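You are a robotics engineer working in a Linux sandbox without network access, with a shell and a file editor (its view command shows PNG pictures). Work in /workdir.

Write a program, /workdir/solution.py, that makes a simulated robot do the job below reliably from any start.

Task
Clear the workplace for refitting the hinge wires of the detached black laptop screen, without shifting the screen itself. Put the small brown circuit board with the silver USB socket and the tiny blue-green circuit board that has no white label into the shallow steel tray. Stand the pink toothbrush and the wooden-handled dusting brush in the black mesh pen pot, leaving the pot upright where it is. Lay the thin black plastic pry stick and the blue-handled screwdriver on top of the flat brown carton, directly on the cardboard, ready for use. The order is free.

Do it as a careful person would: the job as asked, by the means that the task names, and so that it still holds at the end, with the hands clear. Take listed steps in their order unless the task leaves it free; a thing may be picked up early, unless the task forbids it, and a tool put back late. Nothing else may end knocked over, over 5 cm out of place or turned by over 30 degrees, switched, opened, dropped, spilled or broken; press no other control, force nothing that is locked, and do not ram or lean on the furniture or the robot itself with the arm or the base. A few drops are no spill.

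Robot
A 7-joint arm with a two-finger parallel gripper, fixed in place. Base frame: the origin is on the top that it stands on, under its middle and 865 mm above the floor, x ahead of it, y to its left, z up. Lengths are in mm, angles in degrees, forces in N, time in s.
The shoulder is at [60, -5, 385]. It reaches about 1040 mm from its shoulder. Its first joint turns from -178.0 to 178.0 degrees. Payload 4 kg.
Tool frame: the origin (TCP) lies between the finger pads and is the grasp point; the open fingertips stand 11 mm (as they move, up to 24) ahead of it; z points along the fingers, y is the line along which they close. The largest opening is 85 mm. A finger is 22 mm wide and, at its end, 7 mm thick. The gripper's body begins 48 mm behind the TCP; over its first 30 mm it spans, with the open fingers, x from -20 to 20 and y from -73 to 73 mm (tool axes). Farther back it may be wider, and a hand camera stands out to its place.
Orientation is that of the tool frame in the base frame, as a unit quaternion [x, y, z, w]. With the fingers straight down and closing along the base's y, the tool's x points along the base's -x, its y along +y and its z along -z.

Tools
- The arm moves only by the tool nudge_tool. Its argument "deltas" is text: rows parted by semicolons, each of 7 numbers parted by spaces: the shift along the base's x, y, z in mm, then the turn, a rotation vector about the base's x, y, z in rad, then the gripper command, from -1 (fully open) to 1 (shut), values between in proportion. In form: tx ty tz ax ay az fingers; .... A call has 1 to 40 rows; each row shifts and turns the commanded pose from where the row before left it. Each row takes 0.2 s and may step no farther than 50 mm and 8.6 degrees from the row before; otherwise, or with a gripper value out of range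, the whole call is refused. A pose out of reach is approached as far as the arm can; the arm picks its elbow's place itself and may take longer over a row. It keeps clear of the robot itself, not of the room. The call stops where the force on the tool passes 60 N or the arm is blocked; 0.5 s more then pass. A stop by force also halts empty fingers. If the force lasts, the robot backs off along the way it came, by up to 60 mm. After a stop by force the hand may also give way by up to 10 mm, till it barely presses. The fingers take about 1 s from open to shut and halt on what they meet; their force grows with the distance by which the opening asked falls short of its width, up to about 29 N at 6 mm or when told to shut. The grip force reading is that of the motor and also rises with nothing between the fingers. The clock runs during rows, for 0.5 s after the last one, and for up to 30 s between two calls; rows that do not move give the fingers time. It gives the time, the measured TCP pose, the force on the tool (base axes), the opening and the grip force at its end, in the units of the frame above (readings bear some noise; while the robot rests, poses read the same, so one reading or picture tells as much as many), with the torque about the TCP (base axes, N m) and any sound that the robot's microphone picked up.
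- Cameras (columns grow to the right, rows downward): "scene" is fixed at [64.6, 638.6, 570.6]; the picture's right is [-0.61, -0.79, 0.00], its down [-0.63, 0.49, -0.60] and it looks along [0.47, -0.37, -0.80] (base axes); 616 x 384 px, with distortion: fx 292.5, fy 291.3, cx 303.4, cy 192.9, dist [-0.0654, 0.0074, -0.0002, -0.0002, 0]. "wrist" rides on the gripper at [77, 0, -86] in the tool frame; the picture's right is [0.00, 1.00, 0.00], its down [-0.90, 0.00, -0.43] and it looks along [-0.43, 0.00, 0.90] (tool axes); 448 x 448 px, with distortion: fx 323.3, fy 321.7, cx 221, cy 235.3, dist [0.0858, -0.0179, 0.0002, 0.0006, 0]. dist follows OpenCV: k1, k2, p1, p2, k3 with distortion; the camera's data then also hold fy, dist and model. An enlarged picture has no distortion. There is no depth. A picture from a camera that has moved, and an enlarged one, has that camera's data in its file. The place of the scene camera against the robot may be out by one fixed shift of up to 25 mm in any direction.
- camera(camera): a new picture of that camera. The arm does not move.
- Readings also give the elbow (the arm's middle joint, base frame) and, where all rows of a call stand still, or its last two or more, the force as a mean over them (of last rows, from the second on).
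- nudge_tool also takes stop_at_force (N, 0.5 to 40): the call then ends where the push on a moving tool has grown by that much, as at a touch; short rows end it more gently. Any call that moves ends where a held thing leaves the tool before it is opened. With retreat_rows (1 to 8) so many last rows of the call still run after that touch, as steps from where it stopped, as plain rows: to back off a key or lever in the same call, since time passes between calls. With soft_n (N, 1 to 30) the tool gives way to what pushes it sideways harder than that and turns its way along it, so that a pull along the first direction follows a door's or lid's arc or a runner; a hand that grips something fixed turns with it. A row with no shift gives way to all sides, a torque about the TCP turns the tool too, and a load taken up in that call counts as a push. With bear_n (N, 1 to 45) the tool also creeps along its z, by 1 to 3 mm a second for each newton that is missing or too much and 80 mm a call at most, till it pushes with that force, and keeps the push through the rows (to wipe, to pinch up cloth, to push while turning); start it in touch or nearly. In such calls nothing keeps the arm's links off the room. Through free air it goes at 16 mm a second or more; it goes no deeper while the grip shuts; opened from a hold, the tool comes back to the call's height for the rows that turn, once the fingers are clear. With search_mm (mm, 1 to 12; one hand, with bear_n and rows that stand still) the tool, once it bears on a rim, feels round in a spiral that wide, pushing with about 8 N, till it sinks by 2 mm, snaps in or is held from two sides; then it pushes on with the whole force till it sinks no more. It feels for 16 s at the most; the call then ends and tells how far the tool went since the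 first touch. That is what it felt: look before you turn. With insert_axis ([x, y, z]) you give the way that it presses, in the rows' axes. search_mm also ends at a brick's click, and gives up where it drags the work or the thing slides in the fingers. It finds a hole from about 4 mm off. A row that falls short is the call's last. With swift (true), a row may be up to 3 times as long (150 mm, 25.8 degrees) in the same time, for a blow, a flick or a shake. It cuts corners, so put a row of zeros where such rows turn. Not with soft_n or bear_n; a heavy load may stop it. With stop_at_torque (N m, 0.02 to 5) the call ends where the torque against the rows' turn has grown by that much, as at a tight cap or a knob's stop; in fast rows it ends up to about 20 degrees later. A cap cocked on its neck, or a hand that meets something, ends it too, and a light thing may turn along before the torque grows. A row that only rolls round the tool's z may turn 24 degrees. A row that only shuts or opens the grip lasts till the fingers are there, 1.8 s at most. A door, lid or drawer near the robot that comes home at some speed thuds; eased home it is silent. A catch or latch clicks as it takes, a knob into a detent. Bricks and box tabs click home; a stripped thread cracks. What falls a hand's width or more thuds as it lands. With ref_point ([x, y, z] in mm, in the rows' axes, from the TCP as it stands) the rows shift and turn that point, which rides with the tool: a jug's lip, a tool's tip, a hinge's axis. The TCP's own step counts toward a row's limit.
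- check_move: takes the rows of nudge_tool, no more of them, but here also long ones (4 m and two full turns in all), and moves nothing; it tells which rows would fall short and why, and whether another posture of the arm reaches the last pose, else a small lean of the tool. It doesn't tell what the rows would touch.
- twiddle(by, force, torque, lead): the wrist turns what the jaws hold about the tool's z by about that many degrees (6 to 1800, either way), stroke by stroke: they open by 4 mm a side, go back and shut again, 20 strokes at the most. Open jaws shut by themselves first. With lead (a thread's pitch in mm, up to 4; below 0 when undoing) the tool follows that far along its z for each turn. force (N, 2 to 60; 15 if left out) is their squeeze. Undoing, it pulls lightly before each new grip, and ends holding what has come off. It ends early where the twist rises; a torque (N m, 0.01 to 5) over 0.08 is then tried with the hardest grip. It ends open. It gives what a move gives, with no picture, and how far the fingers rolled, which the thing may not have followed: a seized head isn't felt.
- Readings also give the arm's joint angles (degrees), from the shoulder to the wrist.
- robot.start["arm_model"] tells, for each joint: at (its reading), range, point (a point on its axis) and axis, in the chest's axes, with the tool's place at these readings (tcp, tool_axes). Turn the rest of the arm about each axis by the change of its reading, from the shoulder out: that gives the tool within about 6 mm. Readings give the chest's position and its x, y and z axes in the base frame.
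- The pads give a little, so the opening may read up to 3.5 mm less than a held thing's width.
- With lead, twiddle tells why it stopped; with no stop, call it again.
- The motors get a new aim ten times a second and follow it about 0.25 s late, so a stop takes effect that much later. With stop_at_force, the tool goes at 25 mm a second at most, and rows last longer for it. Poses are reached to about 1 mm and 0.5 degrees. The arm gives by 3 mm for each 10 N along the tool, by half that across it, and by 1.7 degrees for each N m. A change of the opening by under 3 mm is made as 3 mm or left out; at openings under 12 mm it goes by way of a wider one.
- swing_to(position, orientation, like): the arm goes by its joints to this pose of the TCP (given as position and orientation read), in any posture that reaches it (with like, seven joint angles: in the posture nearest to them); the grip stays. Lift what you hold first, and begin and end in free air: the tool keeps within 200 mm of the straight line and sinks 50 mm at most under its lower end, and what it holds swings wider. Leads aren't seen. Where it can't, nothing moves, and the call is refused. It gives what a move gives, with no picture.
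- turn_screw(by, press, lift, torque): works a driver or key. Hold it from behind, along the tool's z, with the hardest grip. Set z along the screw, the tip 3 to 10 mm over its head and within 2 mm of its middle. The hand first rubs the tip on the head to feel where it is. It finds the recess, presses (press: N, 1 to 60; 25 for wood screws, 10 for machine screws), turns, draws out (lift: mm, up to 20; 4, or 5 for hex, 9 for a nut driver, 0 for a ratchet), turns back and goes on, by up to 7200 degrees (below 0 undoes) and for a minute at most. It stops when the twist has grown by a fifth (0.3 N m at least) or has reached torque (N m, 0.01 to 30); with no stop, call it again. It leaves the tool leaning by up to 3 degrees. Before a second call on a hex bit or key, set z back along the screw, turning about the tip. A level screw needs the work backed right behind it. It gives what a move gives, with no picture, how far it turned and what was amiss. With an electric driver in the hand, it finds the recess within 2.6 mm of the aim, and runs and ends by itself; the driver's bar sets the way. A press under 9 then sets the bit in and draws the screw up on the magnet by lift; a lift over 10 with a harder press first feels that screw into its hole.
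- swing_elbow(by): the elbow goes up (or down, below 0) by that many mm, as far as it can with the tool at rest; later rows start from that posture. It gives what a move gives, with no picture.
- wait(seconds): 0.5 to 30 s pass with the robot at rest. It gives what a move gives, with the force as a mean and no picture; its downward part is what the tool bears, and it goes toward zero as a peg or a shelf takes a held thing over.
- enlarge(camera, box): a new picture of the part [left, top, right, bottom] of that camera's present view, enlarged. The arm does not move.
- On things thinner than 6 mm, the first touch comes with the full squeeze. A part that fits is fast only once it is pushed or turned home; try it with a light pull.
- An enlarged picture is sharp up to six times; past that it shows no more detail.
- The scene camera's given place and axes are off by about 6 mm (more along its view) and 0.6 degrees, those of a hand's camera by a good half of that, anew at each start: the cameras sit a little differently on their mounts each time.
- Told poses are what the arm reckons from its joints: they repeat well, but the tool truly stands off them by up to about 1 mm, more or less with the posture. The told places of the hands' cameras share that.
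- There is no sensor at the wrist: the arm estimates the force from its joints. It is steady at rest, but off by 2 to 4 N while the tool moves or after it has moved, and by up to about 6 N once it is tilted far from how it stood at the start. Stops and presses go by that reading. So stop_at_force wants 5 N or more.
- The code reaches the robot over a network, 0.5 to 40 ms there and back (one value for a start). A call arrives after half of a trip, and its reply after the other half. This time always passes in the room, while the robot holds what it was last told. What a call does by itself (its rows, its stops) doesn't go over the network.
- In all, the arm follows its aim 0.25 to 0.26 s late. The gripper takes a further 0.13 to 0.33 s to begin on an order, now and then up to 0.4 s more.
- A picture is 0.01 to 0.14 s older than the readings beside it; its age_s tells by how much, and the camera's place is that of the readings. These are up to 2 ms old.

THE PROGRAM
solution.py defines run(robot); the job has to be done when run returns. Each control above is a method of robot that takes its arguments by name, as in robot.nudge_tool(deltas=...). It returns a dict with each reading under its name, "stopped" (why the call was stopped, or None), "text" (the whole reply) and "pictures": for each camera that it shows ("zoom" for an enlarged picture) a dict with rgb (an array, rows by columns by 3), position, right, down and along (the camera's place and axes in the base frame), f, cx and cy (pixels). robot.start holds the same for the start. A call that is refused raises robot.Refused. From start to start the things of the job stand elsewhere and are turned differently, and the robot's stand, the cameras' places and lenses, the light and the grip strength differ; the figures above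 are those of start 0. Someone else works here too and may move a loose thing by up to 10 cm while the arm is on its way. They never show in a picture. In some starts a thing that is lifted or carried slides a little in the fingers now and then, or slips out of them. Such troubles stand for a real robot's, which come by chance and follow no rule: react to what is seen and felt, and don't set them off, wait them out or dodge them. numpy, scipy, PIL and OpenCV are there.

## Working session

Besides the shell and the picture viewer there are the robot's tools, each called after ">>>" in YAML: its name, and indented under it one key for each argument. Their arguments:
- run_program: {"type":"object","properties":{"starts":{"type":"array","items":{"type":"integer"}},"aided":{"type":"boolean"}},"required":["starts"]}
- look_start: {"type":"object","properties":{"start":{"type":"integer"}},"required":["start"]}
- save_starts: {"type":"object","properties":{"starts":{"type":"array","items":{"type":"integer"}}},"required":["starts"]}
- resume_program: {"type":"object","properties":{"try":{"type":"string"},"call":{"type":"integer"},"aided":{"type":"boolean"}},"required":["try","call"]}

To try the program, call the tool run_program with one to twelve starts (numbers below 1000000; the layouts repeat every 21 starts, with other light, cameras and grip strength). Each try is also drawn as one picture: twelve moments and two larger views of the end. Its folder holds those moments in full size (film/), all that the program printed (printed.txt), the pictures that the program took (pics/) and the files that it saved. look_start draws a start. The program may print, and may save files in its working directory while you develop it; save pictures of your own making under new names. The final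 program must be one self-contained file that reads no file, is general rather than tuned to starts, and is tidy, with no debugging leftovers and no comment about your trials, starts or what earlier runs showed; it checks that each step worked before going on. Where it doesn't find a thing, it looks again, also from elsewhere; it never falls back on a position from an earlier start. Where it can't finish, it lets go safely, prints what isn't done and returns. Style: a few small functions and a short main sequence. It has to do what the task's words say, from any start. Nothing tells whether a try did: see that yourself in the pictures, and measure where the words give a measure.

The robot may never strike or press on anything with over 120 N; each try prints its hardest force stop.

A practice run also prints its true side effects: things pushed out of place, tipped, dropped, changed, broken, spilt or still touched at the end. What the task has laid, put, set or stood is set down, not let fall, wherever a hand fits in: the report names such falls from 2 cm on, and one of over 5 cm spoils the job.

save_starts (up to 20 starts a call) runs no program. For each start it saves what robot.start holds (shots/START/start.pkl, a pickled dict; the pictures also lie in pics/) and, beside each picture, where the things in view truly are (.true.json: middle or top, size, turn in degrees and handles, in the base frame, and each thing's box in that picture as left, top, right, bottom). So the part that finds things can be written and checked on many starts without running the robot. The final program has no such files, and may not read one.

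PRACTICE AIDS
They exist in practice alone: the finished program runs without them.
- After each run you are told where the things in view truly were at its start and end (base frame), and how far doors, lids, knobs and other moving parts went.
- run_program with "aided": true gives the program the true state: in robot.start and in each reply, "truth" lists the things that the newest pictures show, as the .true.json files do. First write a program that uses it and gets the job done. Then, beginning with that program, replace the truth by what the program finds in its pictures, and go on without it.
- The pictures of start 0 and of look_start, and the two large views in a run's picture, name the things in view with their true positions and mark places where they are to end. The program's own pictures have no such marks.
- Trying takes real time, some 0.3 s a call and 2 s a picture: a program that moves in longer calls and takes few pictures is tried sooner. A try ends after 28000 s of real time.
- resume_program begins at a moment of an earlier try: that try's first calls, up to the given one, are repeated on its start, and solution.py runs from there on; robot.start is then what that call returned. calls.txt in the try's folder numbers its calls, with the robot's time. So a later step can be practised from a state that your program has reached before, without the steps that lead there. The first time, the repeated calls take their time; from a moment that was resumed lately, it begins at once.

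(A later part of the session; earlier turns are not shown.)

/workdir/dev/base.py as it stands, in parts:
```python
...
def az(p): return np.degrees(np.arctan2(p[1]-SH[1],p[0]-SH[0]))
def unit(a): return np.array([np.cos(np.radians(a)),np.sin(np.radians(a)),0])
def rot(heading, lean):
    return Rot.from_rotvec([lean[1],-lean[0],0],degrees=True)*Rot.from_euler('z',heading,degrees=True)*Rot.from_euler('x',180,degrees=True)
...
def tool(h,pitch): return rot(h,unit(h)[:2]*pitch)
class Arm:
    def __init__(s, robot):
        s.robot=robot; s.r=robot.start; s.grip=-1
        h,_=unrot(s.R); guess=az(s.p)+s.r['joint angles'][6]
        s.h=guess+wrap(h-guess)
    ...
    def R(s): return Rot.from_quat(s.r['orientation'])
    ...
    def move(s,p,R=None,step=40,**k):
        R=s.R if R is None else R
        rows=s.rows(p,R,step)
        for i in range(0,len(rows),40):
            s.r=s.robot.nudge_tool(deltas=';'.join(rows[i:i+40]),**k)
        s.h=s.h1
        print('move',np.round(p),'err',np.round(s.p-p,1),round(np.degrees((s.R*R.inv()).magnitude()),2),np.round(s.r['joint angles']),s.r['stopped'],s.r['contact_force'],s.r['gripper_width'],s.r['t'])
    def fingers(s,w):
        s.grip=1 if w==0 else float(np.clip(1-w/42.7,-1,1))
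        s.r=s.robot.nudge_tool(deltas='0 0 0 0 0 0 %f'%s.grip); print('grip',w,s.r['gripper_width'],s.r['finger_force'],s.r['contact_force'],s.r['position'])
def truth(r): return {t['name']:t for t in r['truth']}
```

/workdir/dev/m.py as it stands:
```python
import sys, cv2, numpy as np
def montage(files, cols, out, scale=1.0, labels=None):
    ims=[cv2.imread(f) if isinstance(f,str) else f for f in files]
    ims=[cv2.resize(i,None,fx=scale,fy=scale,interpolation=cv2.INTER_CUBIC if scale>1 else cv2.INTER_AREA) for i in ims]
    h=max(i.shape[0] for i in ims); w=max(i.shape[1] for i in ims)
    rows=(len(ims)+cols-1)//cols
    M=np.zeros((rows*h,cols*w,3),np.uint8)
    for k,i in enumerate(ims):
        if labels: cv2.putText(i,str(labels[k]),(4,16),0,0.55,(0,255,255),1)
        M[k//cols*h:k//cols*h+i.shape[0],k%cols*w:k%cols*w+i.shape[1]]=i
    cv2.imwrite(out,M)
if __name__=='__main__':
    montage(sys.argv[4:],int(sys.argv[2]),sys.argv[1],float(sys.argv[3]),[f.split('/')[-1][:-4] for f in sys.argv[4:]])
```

>>> run_program:
  starts: [7]
  aided: true

```text
start 7: the program ran to its end; ended at 79 s after 81 calls; force stops 0; side effects: none; picture: runs/006_start7/film.png
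truly, at the start (base frame, mm): brown USB socket board middle [558.0, -270.0, -61.0], turned 140.0 degrees; screw tray top [531.0, 340.0, -121.0], turned -8.0 degrees; small green circuit board middle [686.0, 5.0, -69.0], turned -41.0 degrees; steel screw tray middle [531.0, 340.0, -118.0], turned -8.0 degrees; pink toothbrush middle [497.0, -40.0, -63.0], turned 44.0 degrees; pen pot middle [749.0, 377.0, -75.0], turned -45.0 degrees; dusting brush middle [487.0, -117.0, -64.0], turned 37.0 degrees; plastic pry stick middle [710.0, 174.0, -123.0], turned 46.0 degrees; flat carton middle [571.0, -78.0, -98.0], turned -45.0 degrees; small cross screwdriver middle [684.0, 196.0, -119.0], turned 49.0 degrees; foam can cap middle [377.0, 13.0, 157.0], turned 39.0 degrees; near hinge arm middle [620.0, -368.0, -61.0], turned to 0.0 degrees (shut 0.0, open 120.0); screen panel middle [641.0, -210.0, -66.0], turned -45.0 degrees; foam cleaner can middle [377.0, 13.0, 40.0], turned 39.0 degrees; detached screen housing middle [642.0, -210.0, -66.0], turned -45.0 degrees; short curled black aerial wire middle [664.0, -325.0, -62.0]
truly, at the end (base frame, mm): brown USB socket board middle [549.0, -277.0, -61.0], turned 139.0 degrees; screw tray top [531.0, 340.0, -121.0], turned -8.0 degrees; small green circuit board middle [637.0, 12.0, -69.0], turned -46.0 degrees; steel screw tray middle [531.0, 340.0, -118.0], turned -8.0 degrees; pink toothbrush middle [497.0, -40.0, -63.0], turned 44.0 degrees; pen pot middle [749.0, 377.0, -75.0], turned -45.0 degrees; dusting brush middle [486.0, -117.0, -64.0], turned 37.0 degrees; plastic pry stick middle [710.0, 174.0, -123.0], turned 46.0 degrees; flat carton middle [571.0, -78.0, -98.0], turned -45.0 degrees; small cross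 screwdriver middle [684.0, 196.0, -119.0], turned 49.0 degrees; near hinge inner screw middle [614.0, -359.0, -65.0], turned to 0.0 degrees (shut 0.0, open 720.0); near hinge outer screw middle [607.0, -365.0, -65.0], turned to 0.0 degrees (shut 0.0, open 720.0); screen panel middle [641.0, -210.0, -66.0], turned -45.0 degrees; near hinge arm middle [620.0, -368.0, -61.0], turned to 0.0 degrees (shut 0.0, open 120.0); detached screen housing middle [642.0, -210.0, -66.0], turned -45.0 degrees; short curled black aerial wire middle [664.0, -325.0, -62.0]
truly, parts that move: near hinge arm turns from 0 (shut) to 120 (open) degrees: 0 at the start, 0 to 0 on the way, 0 at the end; curved tweezers leg turns from 0 (shut) to 3 (open) degrees: -0 at the start, -0 to -0 on the way, -0 at the end; straight tweezers leg turns from 0 (shut) to 3 (open) degrees: -0 at the start, -0 to -0 on the way, -0 at the end; near hinge inner screw turns from 0 (shut) to 720 (open) degrees: 0 at the start, 0 to 0 on the way, 0 at the end; near hinge outer screw turns from 0 (shut) to 720 (open) degrees: 0 at the start, 0 to 0 on the way, 0 at the end
-5.  77.   9.  34. -18.] stopped in row 3: the force on the tool changed by as much as was asked; the commanded pose now lies on the row's line, as far along as the tool got [0.5, 0.9, 2.6] 13.5 63.3
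move [ 558. -270.  -38.] err [-0.1 -0.2  0. ] 0.0 [-31.  70.  -5.  77.   9.  34. -18.] None [0.2, 1.3, 0.9] 13.5 64.1
grip 40 39.6 0.2 [1.2, -0.6, 0.8] [557.6, -270.2, -37.8]
      TRUE brown USB socket board ([553.0, -274.0, -61.0], 139.0, 0, [-64.0, -57.0])
move [ 558. -270.   60.] err [0.  0.2 0.6] 0.26 [-32.  59.  -6.  80.   8.  42. -17.] None [-0.8, 0.1, 1.4] 39.6 66.5
move [ 553. -274.   60.] err [-0.1  0.1 -0.6] 0.44 [-32.  59.  -6.  80.   8.  42. -18.] None [1.5, 2.0, 0.8] 39.6 67.3
grip 40 39.6 0.1 [1.6, 2.0, 0.5] [552.9, -273.9, 59.5]
      TRUE brown USB socket board ([553.0, -274.0, -61.0], 139.0, 0, [-64.0, -57.0])
move [ 553. -274.  -34.] err [ 0.1 -0.5  0.5] 0.29 [-32.  69.  -5.  78.   8.  33. -17.] None [0.3, 0.1, 0.1] 39.6 69.2
      TRUE brown USB socket board ([553.0, -274.0, -61.0], 139.0, 0, [-64.0, -57.0])
move [ 553. -274.  -47.] err [-0.2  0.2  5. ] 0.49 [-32.  70.  -4.  77.   8.  33. -18.] stopped in row 7: the force on the tool changed by as much as was asked; the commanded pose now lies on the row's line, as far along as the tool got [-0.9, 0.9, 2.1] 39.6 71.2
      TRUE brown USB socket board ([553.0, -274.0, -61.0], 139.0, 0, [-64.0, -57.0])
grip 0 13.5 35.9 [1.8, 0.8, 4.4] [554.7, -273.2, -39.0]
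      TRUE brown USB socket board ([550.0, -277.0, -61.0], 140.0, 0, [-64.0, -57.0])
move [ 555. -273.  -19.] err [-2.  -0.4 -2.6] 0.35 [-32.  67.  -5.  78.   7.  35. -17.] None [1.5, 0.1, -0.5] 13.5 73.7
      TRUE brown USB socket board ([548.0, -277.0, -44.0], 140.0, 0, [-47.0, -40.0])
move [ 553. -274.  -39.] err [0.1 0.  0.2] 0.37 [-32.  69.  -4.  78.   8.  33. -17.] None [-0.6, -0.4, -0.7] 13.5 74.4
move [ 553. -274.  -47.] err [0.  0.1 7.9] 0.17 [-32.  69.  -4.  78.   7.  33. -17.] stopped in row 3: the force on the tool changed by as much as was asked; the commanded pose now lies on the row's line, as far along as the tool got [-1.0, -0.8, -0.5] 13.5 75.7
move [ 553. -274.  -38.] err [-0.1  0.   0. ] 0.0 [-32.  69.  -4.  78.   7.  33. -17.] None [-0.9, -1.1, -1.1] 13.5 76.4
grip 40 39.6 0.1 [-0.9, -1.1, -1.0] [552.9, -273.9, -37.9]
      TRUE brown USB socket board ([549.0, -277.0, -61.0], 139.0, 0, [-64.0, -57.0])
move [ 553. -274.   60.] err [0.  0.2 0.3] 0.23 [-32.  58.  -5.  81.   7.  41. -17.] None [-0.2, 0.9, -0.6] 39.6 78.8
```

```bash
cd /workdir; R=$(ls -d runs/* | tail -1); grep -v '^move.*None' $R/printed.txt | sed 's/: the force on the tool changed.*tool got//; s/small green circuit board/G/; s/brown USB socket board/U/' | cut -c1-150
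```

```text
grip 26 26.1 0.0 [0.4, 0.5, 0.1] [686.0, 4.5, 59.3]
      TRUE G ([686.0, 5.0, -69.0], -41.0, 0, [-70.0, -67.0])
      TRUE G ([632.0, 5.0, -69.0], -47.0, 0, [-70.0, -67.0])
      TRUE G ([630.0, 5.0, -69.0], -48.0, 0, [-70.0, -67.0])
move [638.   5. -51.] err [-0.2  0.8  5. ] 0.13 [ -2.  71.  -5.  74.   8.  35. -54.] stopped in row 7 [-0.1, 0.4, 1.7] 26.1 16.7
      TRUE G ([630.0, 5.0, -69.0], -48.0, 0, [-70.0, -67.0])
grip 0 0.0 25.2 [0.8, -0.1, 2.5] [638.1, 5.5, -45.4]
      TRUE G ([635.0, 10.0, -69.0], -46.0, 0, [-70.0, -67.0])
move [638.   6. -25.] err [-0.6 -0.2 -2.1] 0.18 [ -2.  69.  -5.  75.   8.  36. -53.] stopped in row 2: the held thing left the tool; the commanded pos
      TRUE G ([635.0, 10.0, -69.0], -46.0, 0, [-70.0, -67.0])
move [638.   5. -51.] err [-0.3  0.1  6.4] 0.13 [ -2.  71.  -5.  74.   8.  35. -53.] stopped in row 4 [-0.3, -1.1, 1.5] 0.0 21.2
grip 26 26.1 0.1 [-0.6, 0.2, 0.1] [637.6, 4.9, -44.3]
      TRUE G ([635.0, 10.0, -69.0], -46.0, 0, [-70.0, -67.0])
grip 26 26.1 0.0 [0.8, -0.3, 0.3] [634.8, 10.0, 59.8]
      TRUE G ([635.0, 10.0, -69.0], -46.0, 0, [-70.0, -67.0])
      TRUE G ([635.0, 10.0, -69.0], -46.0, 0, [-70.0, -67.0])
move [635.  10. -51.] err [ 1.7 -0.3  5. ] 0.19 [ -1.  71.  -4.  74.   7.  35. -52.] stopped in row 7 [0.3, 0.7, 1.8] 26.1 29.4
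      TRUE G ([635.0, 10.0, -69.0], -46.0, 0, [-70.0, -67.0])
grip 0 0.0 25.5 [-0.2, 1.2, 4.1] [636.5, 9.7, -43.6]
      TRUE G ([636.0, 11.0, -69.0], -46.0, 0, [-70.0, -67.0])
move [636.  10. -24.] err [-2.   0.  -3.9] 0.35 [ -1.  69.  -4.  76.   7.  36. -51.] stopped in row 2: the held thing left the tool; the commanded pos
      TRUE G ([635.0, 11.0, -69.0], -46.0, 0, [-70.0, -67.0])
move [635.  10. -51.] err [-0.5 -0.2  8. ] 0.16 [ -1.  71.  -4.  75.   6.  35. -52.] stopped in row 3 [-0.9, -0.3, 1.4] 0.0 33.9
grip 26 26.1 0.1 [-0.3, -0.4, -0.5] [635.2, 10.7, -42.7]
      TRUE G ([636.0, 11.0, -69.0], -46.0, 0, [-70.0, -67.0])
grip 26 26.1 0.1 [0.8, -0.6, 0.6] [636.6, 10.4, 59.5]
      TRUE G ([636.0, 11.0, -69.0], -46.0, 0, [-70.0, -67.0])
      TRUE G ([636.0, 11.0, -69.0], -46.0, 0, [-70.0, -67.0])
move [636.  11. -51.] err [0.5 0.1 5. ] 0.23 [ -1.  71.  -3.  74.   5.  34. -51.] stopped in row 7 [0.8, 1.1, 0.9] 26.1 42.1
      TRUE G ([636.0, 11.0, -69.0], -46.0, 0, [-70.0, -67.0])
grip 0 0.0 26.0 [0.4, 0.1, 4.7] [637.9, 10.9, -43.7]
      TRUE G ([637.0, 12.0, -69.0], -46.0, 0, [-70.0, -67.0])
move [638.  11. -24.] err [-2.   0.  -2.9] 0.37 [ -1.  69.  -3.  75.   5.  36. -50.] stopped in row 2: the held thing left the tool; the commanded pos
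      TRUE G ([637.0, 12.0, -69.0], -45.0, 0, [-70.0, -67.0])
move [636.  11. -51.] err [ 0.  -0.2  8.1] 0.3 [ -0.  71.  -3.  75.   5.  35. -51.] stopped in row 3 [0.1, 0.3, 2.4] 0.0 47.1
grip 26 26.1 0.1 [0.4, 1.1, -1.2] [635.7, 11.2, -42.8]
      TRUE G ([637.0, 12.0, -69.0], -46.0, 0, [-70.0, -67.0])
grip 40 39.9 0.0 [2.1, 0.7, 0.9] [557.9, -269.6, 60.5]
      TRUE U ([558.0, -270.0, -61.0], 140.0, 0, [-64.0, -57.0])
      TRUE U ([558.0, -270.0, -61.0], 140.0, 0, [-64.0, -57.0])
move [ 558. -270.  -47.] err [-0.5  0.4  4.9] 0.26 [-32.  70.  -6.  77.   9.  34. -18.] stopped in row 7 [-0.3, 0.9, 0.9] 39.9 59.0
      TRUE U ([558.0, -270.0, -61.0], 140.0, 0, [-64.0, -57.0])
grip 0 14.1 36.2 [1.1, 0.8, 4.1] [559.1, -269.9, -38.7]
      TRUE U ([555.0, -273.0, -61.0], 138.0, 0, [-64.0, -58.0])
      TRUE U ([554.0, -273.0, -44.0], 138.0, 1, [-48.0, -40.0])
move [ 558. -270.  -47.] err [-0.1  0.2  8. ] 0.16 [-31.  70.  -5.  77.   9.  34. -18.] stopped in row 3 [0.5, 0.9, 2.6] 13.5 63.3
grip 40 39.6 0.2 [1.2, -0.6, 0.8] [557.6, -270.2, -37.8]
      TRUE U ([553.0, -274.0, -61.0], 139.0, 0, [-64.0, -57.0])
grip 40 39.6 0.1 [1.6, 2.0, 0.5] [552.9, -273.9, 59.5]
      TRUE U ([553.0, -274.0, -61.0], 139.0, 0, [-64.0, -57.0])
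      TRUE U ([553.0, -274.0, -61.0], 139.0, 0, [-64.0, -57.0])
move [ 553. -274.  -47.] err [-0.2  0.2  5. ] 0.49 [-32.  70.  -4.  77.   8.  33. -18.] stopped in row 7 [-0.9, 0.9, 2.1] 39.6 71.2
      TRUE U ([553.0, -274.0, -61.0], 139.0, 0, [-64.0, -57.0])
grip 0 13.5 35.9 [1.8, 0.8, 4.4] [554.7, -273.2, -39.0]
      TRUE U ([550.0, -277.0, -61.0], 140.0, 0, [-64.0, -57.0])
      TRUE U ([548.0, -277.0, -44.0], 140.0, 0, [-47.0, -40.0])
move [ 553. -274.  -47.] err [0.  0.1 7.9] 0.17 [-32.  69.  -4.  78.   7.  33. -17.] stopped in row 3 [-1.0, -0.8, -0.5] 13.5 75.7
grip 40 39.6 0.1 [-0.9, -1.1, -1.0] [552.9, -273.9, -37.9]
      TRUE U ([549.0, -277.0, -61.0], 139.0, 0, [-64.0, -57.0])
```

```bash
cd /workdir; sed -i "s/^        print('move'/        if s.verbose: print('move'/; s/s.robot=robot; s.r=robot.start; s.grip=-1/s.robot=robot; s.r=robot.start; s.grip=-1; s.verbose=False/; s/; print('grip',w/\n        if s.verbose: print('grip',w/" dev/base.py
cat >> dev/base.py <<'E'
def tip(w): return float(np.interp(w,[0,20,30,42,55,70,85],[24,23.9,23.3,22,19.9,17,12]))
def near(h,p): return az(p)+(h-az(p)+90)%180-90
def st(t): return t and (t['centre'],t['yaw'],t['tilt'],t['foot_top_z'])
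E
cat dev/base.py > solution.py; cat >> solution.py <<'E'
def pick(a,n,z,w,ask,press,turn=0,pitch=0):
    for k in range(3):
        g=truth(a.r)[n]; c=g['centre']; R=tool(near(g['yaw']+turn,c),pitch)
        p=np.array([c[0],c[1],z])-R.apply([0,0,tip(w)])+[0,0,11*np.sin(np.radians(pitch))]
        a.move(p+[0,0,8],R); a.fingers(w); g2=truth(a.r)[n]
        if np.allclose(g2['centre'],c,atol=2): break
    a.move(p-[0,0,5],R,step=2,stop_at_force=5); z0=a.p[2]
    if press: a.move(a.p-[0,0,press],R)
    f0=a.r['contact_force'][2]
    a.fingers(ask); o=(a.r['gripper_width'],a.r['finger_force'],round(a.p[2]-z0,1),f0,a.r['contact_force'][2])
    a.move(p+[0,0,12],R,step=6); a.move(p+[30,0,12],R); a.move(p+[0,0,12],R)
    print('ask',ask,'press',press,'turn',turn,'pitch',pitch,o,a.r['gripper_width'],a.r['finger_force'],st(truth(a.r)[n]))
    a.move(p+[0,0,3],R); a.move(p-[0,0,5],R,step=2,stop_at_force=5); a.move(a.p+[0,0,.5]); a.fingers(w); a.move(p+[0,0,10],R)
def run(robot):
    a=Arm(robot); T=truth(robot.start)
    C=T['flat carton']; cc=np.array(C['centre']); ex,ey=unit(C['yaw']),unit(C['yaw']+90)
    def W(x,y,z): q=cc+ex*x+ey*y; q[2]=z; return q
    a.move([*a.p[:2],300])
    a.move(W(0,50,300),tool(0,0)); a.move(W(0,50,100)); robot.camera(camera='wrist'); a.move(W(0,50,100)); a.fingers(26)
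    n='small green circuit board'
    for ask in (13.5,13,12.5,12,11,10,8): pick(a,n,-70,24,ask,0)
    for ask in (13,12,10,0): pick(a,n,-70,24,ask,2)
    for ask in (13,12,10,0): pick(a,n,-70,24,ask,0,0,12)
    for ask in (29,28,27,25): pick(a,n,-70,38,ask,0,90)
E
```

```text
(no output)
```

>>> run_program:
  starts: [7]
  aided: true

```text
start 7: the program ran to its end; ended at 250 s after 238 calls; force stops 0; side effects: none; picture: runs/007_start7/film.png
truly, at the start (base frame, mm): brown USB socket board middle [558.0, -270.0, -61.0], turned 140.0 degrees; screw tray top [531.0, 340.0, -121.0], turned -8.0 degrees; small green circuit board middle [686.0, 5.0, -69.0], turned -41.0 degrees; steel screw tray middle [531.0, 340.0, -118.0], turned -8.0 degrees; pink toothbrush middle [497.0, -40.0, -63.0], turned 44.0 degrees; pen pot middle [749.0, 377.0, -75.0], turned -45.0 degrees; dusting brush middle [487.0, -117.0, -64.0], turned 37.0 degrees; plastic pry stick middle [710.0, 174.0, -123.0], turned 46.0 degrees; flat carton middle [571.0, -78.0, -98.0], turned -45.0 degrees; small cross screwdriver middle [684.0, 196.0, -119.0], turned 49.0 degrees; foam can cap middle [377.0, 13.0, 157.0], turned 39.0 degrees; near hinge arm middle [620.0, -368.0, -61.0], turned to 0.0 degrees (shut 0.0, open 120.0); screen panel middle [641.0, -210.0, -66.0], turned -45.0 degrees; foam cleaner can middle [377.0, 13.0, 40.0], turned 39.0 degrees; detached screen housing middle [642.0, -210.0, -66.0], turned -45.0 degrees; short curled black aerial wire middle [664.0, -325.0, -62.0]
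truly, at the end (base frame, mm): brown USB socket board middle [558.0, -270.0, -61.0], turned 140.0 degrees; screw tray top [531.0, 340.0, -121.0], turned -8.0 degrees; small green circuit board middle [683.0, 7.0, -69.0], turned -43.0 degrees; steel screw tray middle [531.0, 340.0, -118.0], turned -8.0 degrees; pink toothbrush middle [497.0, -41.0, -63.0], turned 43.0 degrees; pen pot middle [749.0, 377.0, -75.0], turned -45.0 degrees; dusting brush middle [486.0, -117.0, -64.0], turned 37.0 degrees; plastic pry stick middle [710.0, 174.0, -123.0], turned 46.0 degrees; flat carton middle [571.0, -78.0, -98.0], turned -45.0 degrees; small cross screwdriver middle [684.0, 196.0, -119.0], turned 49.0 degrees; curved tweezers leg middle [593.0, -31.0, -66.0], turned to -0.0 degrees (shut 0.0, open 3.0); curved tweezers middle [594.0, -32.0, -69.0], turned -76.0 degrees; straight tweezers middle [726.0, 126.0, -124.0], turned 41.0 degrees; straight tweezers leg middle [723.0, 123.0, -121.0], turned to -0.0 degrees (shut 0.0, open 3.0); small star screwdriver middle [668.0, 219.0, -119.0], turned 43.0 degrees; detached screen housing middle [642.0, -210.0, -66.0], turned -45.0 degrees
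truly, parts that move: near hinge arm turns from 0 (shut) to 120 (open) degrees: 0 at the start, 0 to 0 on the way, 0 at the end; curved tweezers leg turns from 0 (shut) to 3 (open) degrees: -0 at the start, -0 to -0 on the way, -0 at the end; straight tweezers leg turns from 0 (shut) to 3 (open) degrees: -0 at the start, -0 to -0 on the way, -0 at the end
ask 13.5 press 0 turn 0 pitch 0 (13.2, 0.1, np.float64(0.3), 2.0, 1.2) 13.2 0.0 ([685.0, 5.0, -69.0], -41.0, 0, [-70.0, -67.0])
ask 13 press 0 turn 0 pitch 0 (13.2, 0.3, np.float64(0.3), 2.8, 2.9) 13.2 0.1 ([684.0, 5.0, -69.0], -41.0, 0, [-70.0, -67.0])
ask 12.5 press 0 turn 0 pitch 0 (11.1, 0.4, np.float64(0.8), 1.3, 4.0) 10.8 0.0 ([684.0, 5.0, -69.0], -41.0, 0, [-70.0, -67.0])
ask 12 press 0 turn 0 pitch 0 (12.0, 0.0, np.float64(0.6), 2.4, 3.0) 12.0 0.0 ([684.0, 6.0, -69.0], -41.0, 0, [-70.0, -67.0])
ask 11 press 0 turn 0 pitch 0 (11.1, 0.1, np.float64(0.9), 2.2, 3.4) 11.1 0.0 ([683.0, 6.0, -69.0], -41.0, 0, [-70.0, -67.0])
ask 10 press 0 turn 0 pitch 0 (8.1, 0.4, np.float64(1.3), 1.4, 2.6) 9.9 0.1 ([684.0, 6.0, -69.0], -41.0, 0, [-70.0, -67.0])
ask 8 press 0 turn 0 pitch 0 (8.4, 0.0, np.float64(1.4), 0.8, 1.1) 8.4 0.0 ([685.0, 7.0, -69.0], -41.0, 0, [-70.0, -67.0])
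ask 13 press 2 turn 0 pitch 0 (13.2, 0.4, np.float64(0.2), 3.5, 3.5) 12.9 0.0 ([684.0, 8.0, -69.0], -42.0, 0, [-70.0, -67.0])
ask 12 press 2 turn 0 pitch 0 (12.3, 0.4, np.float64(0.9), 4.1, 4.6) 12.0 0.1 ([683.0, 7.0, -69.0], -41.0, 0, [-70.0, -67.0])
ask 10 press 2 turn 0 pitch 0 (9.3, 0.0, np.float64(1.4), 3.5, 5.5) 9.6 0.0 ([682.0, 8.0, -69.0], -41.0, 0, [-70.0, -67.0])
ask 0 press 2 turn 0 pitch 0 (0.0, 26.3, np.float64(2.6), 4.0, 6.7) 0.0 29.2 ([682.0, 10.0, -69.0], -40.0, 0, [-70.0, -67.0])
ask 13 press 0 turn 0 pitch 12 (12.9, 0.2, np.float64(0.3), 1.1, 0.8) 12.9 0.0 ([682.0, 10.0, -69.0], -39.0, 0, [-70.0, -67.0])
ask 12 press 0 turn 0 pitch 12 (12.9, 1.8, np.float64(0.4), 1.2, 1.6) 12.9 1.8 ([683.0, 10.0, -56.0], -40.0, 0, [-58.0, -55.0])
ask 10 press 0 turn 0 pitch 12 (12.3, 8.0, np.float64(0.3), 1.6, 1.3) 12.3 7.9 ([683.0, 9.0, -56.0], -41.0, 1, [-58.0, -55.0])
ask 0 press 0 turn 0 pitch 12 (6.0, 34.0, np.float64(1.1), 1.5, 2.1) 6.0 34.2 ([682.0, 8.0, -57.0], -43.0, 2, [-59.0, -56.0])
ask 29 press 0 turn 90 pitch 0 (29.1, 0.6, np.float64(1.0), 1.0, 2.8) 28.8 0.0 ([682.0, 9.0, -69.0], -43.0, 0, [-70.0, -67.0])
ask 28 press 0 turn 90 pitch 0 (27.9, 0.2, np.float64(1.5), 1.6, 2.6) 27.9 0.1 ([682.0, 8.0, -69.0], -43.0, 0, [-70.0, -67.0])
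ask 27 press 0 turn 90 pitch 0 (25.5, 1.0, np.float64(1.9), 0.9, 2.8) 25.5 0.1 ([682.0, 7.0, -69.0], -43.0, 0, [-70.0, -67.0])
ask 25 press 0 turn 90 pitch 0 (24.9, 0.5, np.float64(1.9), 0.8, 2.8) 24.9 0.2 ([682.0, 7.0, -69.0], -43.0, 0, [-70.0, -67.0])
```

```bash
cd /workdir; R=$(ls -d runs/* | tail -1); sed 's/np.float64//g' $R/printed.txt | head -8
```

```text
ask 13.5 press 0 turn 0 pitch 0 (13.2, 0.1, (0.3), 2.0, 1.2) 13.2 0.0 ([685.0, 5.0, -69.0], -41.0, 0, [-70.0, -67.0])
ask 13 press 0 turn 0 pitch 0 (13.2, 0.3, (0.3), 2.8, 2.9) 13.2 0.1 ([684.0, 5.0, -69.0], -41.0, 0, [-70.0, -67.0])
ask 12.5 press 0 turn 0 pitch 0 (11.1, 0.4, (0.8), 1.3, 4.0) 10.8 0.0 ([684.0, 5.0, -69.0], -41.0, 0, [-70.0, -67.0])
ask 12 press 0 turn 0 pitch 0 (12.0, 0.0, (0.6), 2.4, 3.0) 12.0 0.0 ([684.0, 6.0, -69.0], -41.0, 0, [-70.0, -67.0])
ask 11 press 0 turn 0 pitch 0 (11.1, 0.1, (0.9), 2.2, 3.4) 11.1 0.0 ([683.0, 6.0, -69.0], -41.0, 0, [-70.0, -67.0])
ask 10 press 0 turn 0 pitch 0 (8.1, 0.4, (1.3), 1.4, 2.6) 9.9 0.1 ([684.0, 6.0, -69.0], -41.0, 0, [-70.0, -67.0])
ask 8 press 0 turn 0 pitch 0 (8.4, 0.0, (1.4), 0.8, 1.1) 8.4 0.0 ([685.0, 7.0, -69.0], -41.0, 0, [-70.0, -67.0])
ask 13 press 2 turn 0 pitch 0 (13.2, 0.4, (0.2), 3.5, 3.5) 12.9 0.0 ([684.0, 8.0, -69.0], -42.0, 0, [-70.0, -67.0])
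```

```bash
cd /workdir; cat dev/base.py > solution.py; cat >> solution.py <<'E'
rng=np.random.default_rng(1)
def pick(a,n,z,w,ask,pitch,home,roll=0,up=0):
    off=np.array([*rng.uniform(-2.5,2.5,2),0]); dy=rng.uniform(-4,4)
    for k in range(3):
        g=truth(a.r)[n]; c=g['centre']; h=near(g['yaw']+dy,c); R=rot(h,(unit(h)*pitch+unit(h+90)*roll)[:2])
        p=np.array([c[0],c[1],z])+off-R.apply([-np.sign(pitch)*11,0,tip(w)])-unit(h)*np.sign(pitch)*3
        a.move(p+[0,0,8],R); a.fingers(w); g2=truth(a.r)[n]
        if np.allclose(g2['centre'],c,atol=2): break
    a.move(p-[0,0,5],R,step=2,stop_at_force=5); z0=a.p[2]
    if up: a.move(a.p+[0,0,up],R)
    a.fingers(ask); o=(a.r['gripper_width'],a.r['finger_force'],float(round(a.p[2]-z0,1)))
    a.move(p+[0,0,12],R,step=6); a.move(p+[60,0,32],R); a.move(p+[0,0,12],R)
    t=truth(a.r)[n]
    print('ask',ask,'pitch',pitch,'roll',roll,'up',up,o,a.r['gripper_width'],'OK' if t['centre'][2]>z+8 else 'FAIL',t['tilt'])
    a.move(p+[0,0,3],R); a.move(p-[0,0,5],R,step=2,stop_at_force=5); a.move(a.p+[0,0,.5]); a.fingers(w); a.move(p+[0,0,10],R)
def run(robot):
    a=Arm(robot); T=truth(robot.start)
    C=T['flat carton']; cc=np.array(C['centre']); ex,ey=unit(C['yaw']),unit(C['yaw']+90)
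    def W(x,y,z): q=cc+ex*x+ey*y; q[2]=z; return q
    a.move([*a.p[:2],300])
    a.move(W(-50,50,300),tool(0,0)); a.move(W(-50,50,240)); robot.camera(camera='wrist'); a.move(W(-100,120,240)); a.fingers(26)
    n='small green circuit board'
    for pitch in (5,8,12,16,22,-12):
        for ask in (10,8): pick(a,n,-70,24,ask,pitch,0)
    for roll in (2,5): pick(a,n,-70,24,9,14,0,roll)
    for up in (-1,0.5,1): pick(a,n,-70,24,9,14,0,0,up)
E
```

```text
(no output)
```

>>> run_program:
  starts: [2]
  aided: true

```text
start 2: the program ran to its end; ended at 234 s after 213 calls; force stops 0; side effects: none; picture: runs/008_start2/film.png
truly, at the start (base frame, mm): brown USB socket board middle [802.0, -173.0, -61.0], turned -32.0 degrees; screw tray top [708.0, 302.0, -121.0], turned -178.0 degrees; small green circuit board middle [695.0, 126.0, -69.0], turned -174.0 degrees; steel screw tray middle [708.0, 302.0, -118.0], turned -178.0 degrees; pink toothbrush middle [603.0, -5.0, -63.0], turned 44.0 degrees; pen pot middle [855.0, 413.0, -75.0], turned -45.0 degrees; dusting brush middle [593.0, -81.0, -64.0], turned 37.0 degrees; plastic pry stick middle [798.0, 191.0, -123.0], turned -126.0 degrees; flat carton middle [677.0, -42.0, -98.0], turned -45.0 degrees; small cross screwdriver middle [638.0, 380.0, -119.0], turned 58.0 degrees; foam can cap middle [483.0, 49.0, 157.0], turned 39.0 degrees; foam cleaner can middle [483.0, 49.0, 40.0], turned 39.0 degrees; near hinge arm middle [726.0, -332.0, -61.0], turned to 0.0 degrees (shut 0.0, open 120.0); short curled black aerial wire middle [770.0, -290.0, -62.0]; screen panel middle [747.0, -174.0, -66.0], turned -45.0 degrees; long black aerial wire middle [752.0, -342.0, -75.0]
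truly, at the end (base frame, mm): brown USB socket board middle [802.0, -173.0, -61.0], turned -32.0 degrees; screw tray top [708.0, 302.0, -121.0], turned -178.0 degrees; small green circuit board middle [693.0, 141.0, -69.0], turned 172.0 degrees; steel screw tray middle [708.0, 302.0, -118.0], turned -178.0 degrees; pink toothbrush middle [603.0, -6.0, -63.0], turned 43.0 degrees; pen pot middle [855.0, 413.0, -75.0], turned -45.0 degrees; dusting brush middle [592.0, -82.0, -64.0], turned 37.0 degrees; plastic pry stick middle [798.0, 191.0, -123.0], turned -126.0 degrees; flat carton middle [677.0, -42.0, -98.0], turned -45.0 degrees; small cross screwdriver middle [638.0, 380.0, -119.0], turned 58.0 degrees; curved tweezers middle [700.0, 4.0, -69.0], turned -76.0 degrees; curved tweezers leg middle [699.0, 5.0, -66.0], turned to -0.0 degrees (shut 0.0, open 3.0); small star screwdriver middle [774.0, 255.0, -119.0], turned 43.0 degrees; straight tweezers middle [832.0, 161.0, -124.0], turned 41.0 degrees; steel bracket middle [542.0, 108.0, -69.0], turned 20.0 degrees; straight tweezers leg middle [829.0, 158.0, -121.0], turned to -0.0 degrees (shut 0.0, open 3.0)
truly, parts that move: near hinge arm turns from 0 (shut) to 120 (open) degrees: 0 at the start, 0 to 0 on the way, 0 at the end; curved tweezers leg turns from 0 (shut) to 3 (open) degrees: -0 at the start, -0 to -0 on the way, -0 at the end; straight tweezers leg turns from 0 (shut) to 3 (open) degrees: -0 at the start, -0 to -0 on the way, -0 at the end
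ask 10 pitch 5 roll 0 up 0 (12.6, 9.3, 0.4) 12.6 OK 0
ask 8 pitch 5 roll 0 up 0 (11.8, 14.6, 0.4) 11.5 OK 0
ask 10 pitch 8 roll 0 up 0 (11.8, 6.5, 0.4) 11.8 OK 0
ask 8 pitch 8 roll 0 up 0 (5.9, 0.2, 1.2) 8.1 FAIL 0
ask 10 pitch 12 roll 0 up 0 (12.6, 6.3, 0.4) 12.9 OK 0
ask 8 pitch 12 roll 0 up 0 (9.2, 7.5, 1.3) 6.7 FAIL 0
ask 10 pitch 16 roll 0 up 0 (12.9, 7.0, 0.4) 12.6 OK 0
ask 8 pitch 16 roll 0 up 0 (6.7, 0.3, 1.5) 6.7 FAIL 0
ask 10 pitch 22 roll 0 up 0 (12.6, 7.6, 0.3) 12.6 OK 1
ask 8 pitch 22 roll 0 up 0 (7.0, 2.7, 1.5) 6.3 FAIL 0
ask 10 pitch -12 roll 0 up 0 (12.9, 9.6, 0.4) 12.9 OK 2
ask 8 pitch -12 roll 0 up 0 (6.3, 0.1, 1.5) 6.3 FAIL 0
ask 9 pitch 14 roll 2 up 0 (8.9, 0.5, 0.5) 8.9 FAIL 0
ask 9 pitch 14 roll 5 up 0 (8.1, 0.1, 0.0) 8.1 FAIL 0
ask 9 pitch 14 roll 0 up -1 (8.9, 3.2, 1.0) 8.1 FAIL 0
ask 9 pitch 14 roll 0 up 0.5 (8.5, 0.0, 1.3) 8.5 FAIL 0
ask 9 pitch 14 roll 0 up 1 (10.7, 5.1, 1.0) 8.9 FAIL 0
```

```bash
cd /workdir; python3 - <<'E'
s=open('solution.py').read()
s=s[:s.index("    for pitch in (5,8")]+'''    for ask in (12,11.5,11,10.5):
        for pitch in (8,14): pick(a,n,-70,24,ask,pitch,0)
    for roll in (1,-1,2,-2,4): pick(a,n,-70,24,11,12,0,roll)
    for up in (-1.5,-0.8,0.5,1): pick(a,n,-70,24,11,12,0,0,up)
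    for pitch in (12,12,20): pick(a,n,-70,24,11,pitch,1)
    for roll in (2,-2,4): pick(a,n,-70,24,11,12,1,roll)
'''
s=s.replace("    a.fingers(ask); o=","    if home: a.fingers(14.5)\n    a.fingers(ask); o=").replace("'up',up,","'up',up,'two',home,")
open('solution.py','w').write(s)
E
```

```text
(no output)
```

>>> run_program:
  starts: [3]
  aided: true

```text
start 3: the program ran to its end; ended at 299 s after 292 calls; force stops 0; side effects: none; picture: runs/009_start3/film.png
truly, at the start (base frame, mm): brown USB socket board middle [660.0, -325.0, -61.0], turned -67.0 degrees; screw tray top [488.0, 249.0, -121.0], turned -80.0 degrees; small green circuit board middle [512.0, -7.0, -69.0], turned 170.0 degrees; steel screw tray middle [488.0, 249.0, -118.0], turned -80.0 degrees; pink toothbrush middle [532.0, -76.0, -63.0], turned 44.0 degrees; pen pot middle [785.0, 342.0, -75.0], turned -45.0 degrees; dusting brush middle [522.0, -152.0, -64.0], turned 37.0 degrees; plastic pry stick middle [745.0, 139.0, -123.0], turned 46.0 degrees; flat carton middle [606.0, -113.0, -98.0], turned -45.0 degrees; small cross screwdriver middle [617.0, 193.0, -119.0], turned 78.0 degrees; screen panel middle [677.0, -245.0, -66.0], turned -45.0 degrees; foam can cap middle [412.0, -22.0, 157.0], turned 39.0 degrees; detached screen housing middle [677.0, -245.0, -66.0], turned -45.0 degrees; curved tweezers leg middle [628.0, -66.0, -66.0], turned to -0.0 degrees (shut 0.0, open 3.0); short curled black aerial wire middle [700.0, -360.0, -62.0]; foam cleaner can middle [412.0, -22.0, 40.0], turned 39.0 degrees
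truly, at the end (base frame, mm): screw tray top [488.0, 249.0, -121.0], turned -80.0 degrees; small green circuit board middle [572.0, -14.0, -69.0], turned 163.0 degrees; steel screw tray middle [488.0, 249.0, -118.0], turned -80.0 degrees; pink toothbrush middle [538.0, -80.0, -63.0], turned 36.0 degrees; pen pot middle [785.0, 342.0, -75.0], turned -45.0 degrees; dusting brush middle [521.0, -152.0, -64.0], turned 37.0 degrees; plastic pry stick middle [745.0, 139.0, -123.0], turned 46.0 degrees; flat carton middle [606.0, -113.0, -98.0], turned -45.0 degrees; small cross screwdriver middle [617.0, 193.0, -119.0], turned 78.0 degrees; curved tweezers middle [629.0, -67.0, -69.0], turned -76.0 degrees; curved tweezers leg middle [628.0, -66.0, -66.0], turned to -0.0 degrees (shut 0.0, open 3.0); steel bracket middle [471.0, 37.0, -69.0], turned 20.0 degrees; foam cleaner can middle [412.0, -22.0, 40.0], turned 37.0 degrees; straight tweezers middle [762.0, 91.0, -124.0], turned 41.0 degrees; straight tweezers leg middle [758.0, 88.0, -121.0], turned to -0.0 degrees (shut 0.0, open 3.0); small star screwdriver middle [703.0, 184.0, -119.0], turned 43.0 degrees
truly, parts that move: curved tweezers leg turns from 0 (shut) to 3 (open) degrees: -0 at the start, -0 to -0 on the way, -0 at the end; straight tweezers leg turns from 0 (shut) to 3 (open) degrees: -0 at the start, -0 to -0 on the way, -0 at the end
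ask 12 pitch 8 roll 0 up 0 two 0 (12.9, 1.8, 0.3) 12.9 OK 0
ask 12 pitch 14 roll 0 up 0 two 0 (12.9, 4.5, 0.4) 12.5 OK 0
ask 11.5 pitch 8 roll 0 up 0 two 0 (12.9, 3.4, 0.4) 12.9 OK 1
ask 11.5 pitch 14 roll 0 up 0 two 0 (12.9, 3.1, 0.3) 12.9 OK 0
ask 11 pitch 8 roll 0 up 0 two 0 (12.5, 3.0, 0.3) 12.9 OK 0
ask 11 pitch 14 roll 0 up 0 two 0 (12.9, 3.5, 0.3) 12.9 OK 1
ask 10.5 pitch 8 roll 0 up 0 two 0 (12.9, 5.4, 0.5) 12.9 OK 1
ask 10.5 pitch 14 roll 0 up 0 two 0 (13.2, 7.3, 0.3) 13.2 OK 1
ask 11 pitch 12 roll 1 up 0 two 0 (12.5, 2.3, 0.3) 11.6 FAIL 0
ask 11 pitch 12 roll -1 up 0 two 0 (10.9, 1.2, 0.7) 10.6 FAIL 0
ask 11 pitch 12 roll 2 up 0 two 0 (10.6, 0.1, -0.2) 10.6 FAIL 0
ask 11 pitch 12 roll -2 up 0 two 0 (11.9, 3.4, 0.2) 11.9 OK 0
ask 11 pitch 12 roll 4 up 0 two 0 (10.9, 0.1, 0.0) 10.9 FAIL 0
ask 11 pitch 12 roll 0 up -1.5 two 0 (12.9, 3.4, -0.1) 12.9 OK 0
ask 11 pitch 12 roll 0 up -0.8 two 0 (12.9, 3.1, 0.3) 12.9 OK 0
ask 11 pitch 12 roll 0 up 0.5 two 0 (12.5, 4.4, 0.3) 12.5 OK 2
ask 11 pitch 12 roll 0 up 1 two 0 (11.6, 1.3, 1.1) 11.6 OK 1
ask 11 pitch 12 roll 0 up 0 two 1 (12.9, 5.1, 0.4) 12.9 OK 0
ask 11 pitch 12 roll 0 up 0 two 1 (12.9, 3.7, 0.3) 12.9 OK 1
ask 11 pitch 20 roll 0 up 0 two 1 (12.5, 2.4, 0.7) 12.5 OK 1
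ask 11 pitch 12 roll 2 up 0 two 1 (11.9, 1.3, 0.3) 11.9 OK 0
ask 11 pitch 12 roll -2 up 0 two 1 (11.6, 1.4, 0.5) 10.6 FAIL 0
ask 11 pitch 12 roll 4 up 0 two 1 (10.6, 0.2, 0.1) 10.6 FAIL 0
```

```bash
cd /workdir
cat dev/base.py > solution.py; cat >> solution.py <<'E'
def take(a,n,sign,L,w,length):
    for k in range(3):
        g=truth(a.r)[n]; c=np.array(g['centre']); h=g['yaw']+(0 if sign>0 else 180); R=tool(h,0)
        p=c+unit(h)*(L-length/2); p[2]=-70+tip(w)
        if k==0: a.move([p[0],p[1],260],R); a.fingers(w); a.robot.camera(camera='wrist')
        a.move(p+[0,0,18],R); g2=truth(a.r)[n]
        if np.allclose(g2['centre'],c,atol=2): break
    a.move(p+[0,0,2],R); a.fingers(0); print(n,a.r['gripper_width'],a.r['finger_force'])
    a.move(p+[0,0,40],R,step=10); a.robot.enlarge(camera='wrist',box=[0,0,448,448]); a.move([p[0],p[1],200],R)
    print(st(truth(a.r).get(n)))
def stand(a,n,pot,L,u,lam,w):
    h=az(pot); R=tool(h,90-lam)
    foot=np.array([pot[0],pot[1],-123])+unit(h)*u
    p=foot-R.apply([-L,0,19])
    a.verbose=True
    a.move([p[0],p[1],200],R); a.move(p+[0,0,115],R); r=a.robot.enlarge(camera='wrist',box=[0,0,448,448]); a.robot.camera(camera='scene'); a.move(p+[0,0,15],R,step=15); print(st(truth(a.r).get(n)))
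    a.move(p-[0,0,8],R,step=2,stop_at_force=6); print(st(truth(a.r).get(n)))
    a.fingers(w); print(st(truth(a.r).get(n))); a.move(a.p-R.apply([0,0,60]),R,step=10); print(st(truth(a.r).get(n)),st(truth(a.r).get('pen pot')))
    a.robot.enlarge(camera='wrist',box=[0,0,448,448]); a.move([*a.p[:2],200],R)
    R=tool(h,25.5); a.move(np.array([pot[0],pot[1],300])-R.apply([77,0,-86]),R); a.robot.enlarge(camera='wrist',box=[90,100,360,370]); a.move(a.p); print(st(truth(a.r).get(n)),st(truth(a.r).get('pen pot')))
    a.verbose=False
def run(robot):
    a=Arm(robot); T=truth(robot.start); pot=np.array(T['pen pot']['centre'])
    a.move([*a.p[:2],300])
    first=robot.start['position'][0]>460
    take(a,'dusting brush',-1 if first else 1,135 if first else 148,40 if first else 68,199); stand(a,'dusting brush',pot,135 if first else 148,4,15,45 if first else 70)
    a.move([550,0,300],tool(0,0)); robot.camera(camera='wrist'); a.move(a.p)
    take(a,'pink toothbrush',1,125,30,175); stand(a,'pink toothbrush',pot,125,-20,12,35)
E
```

```text
(no output)
```

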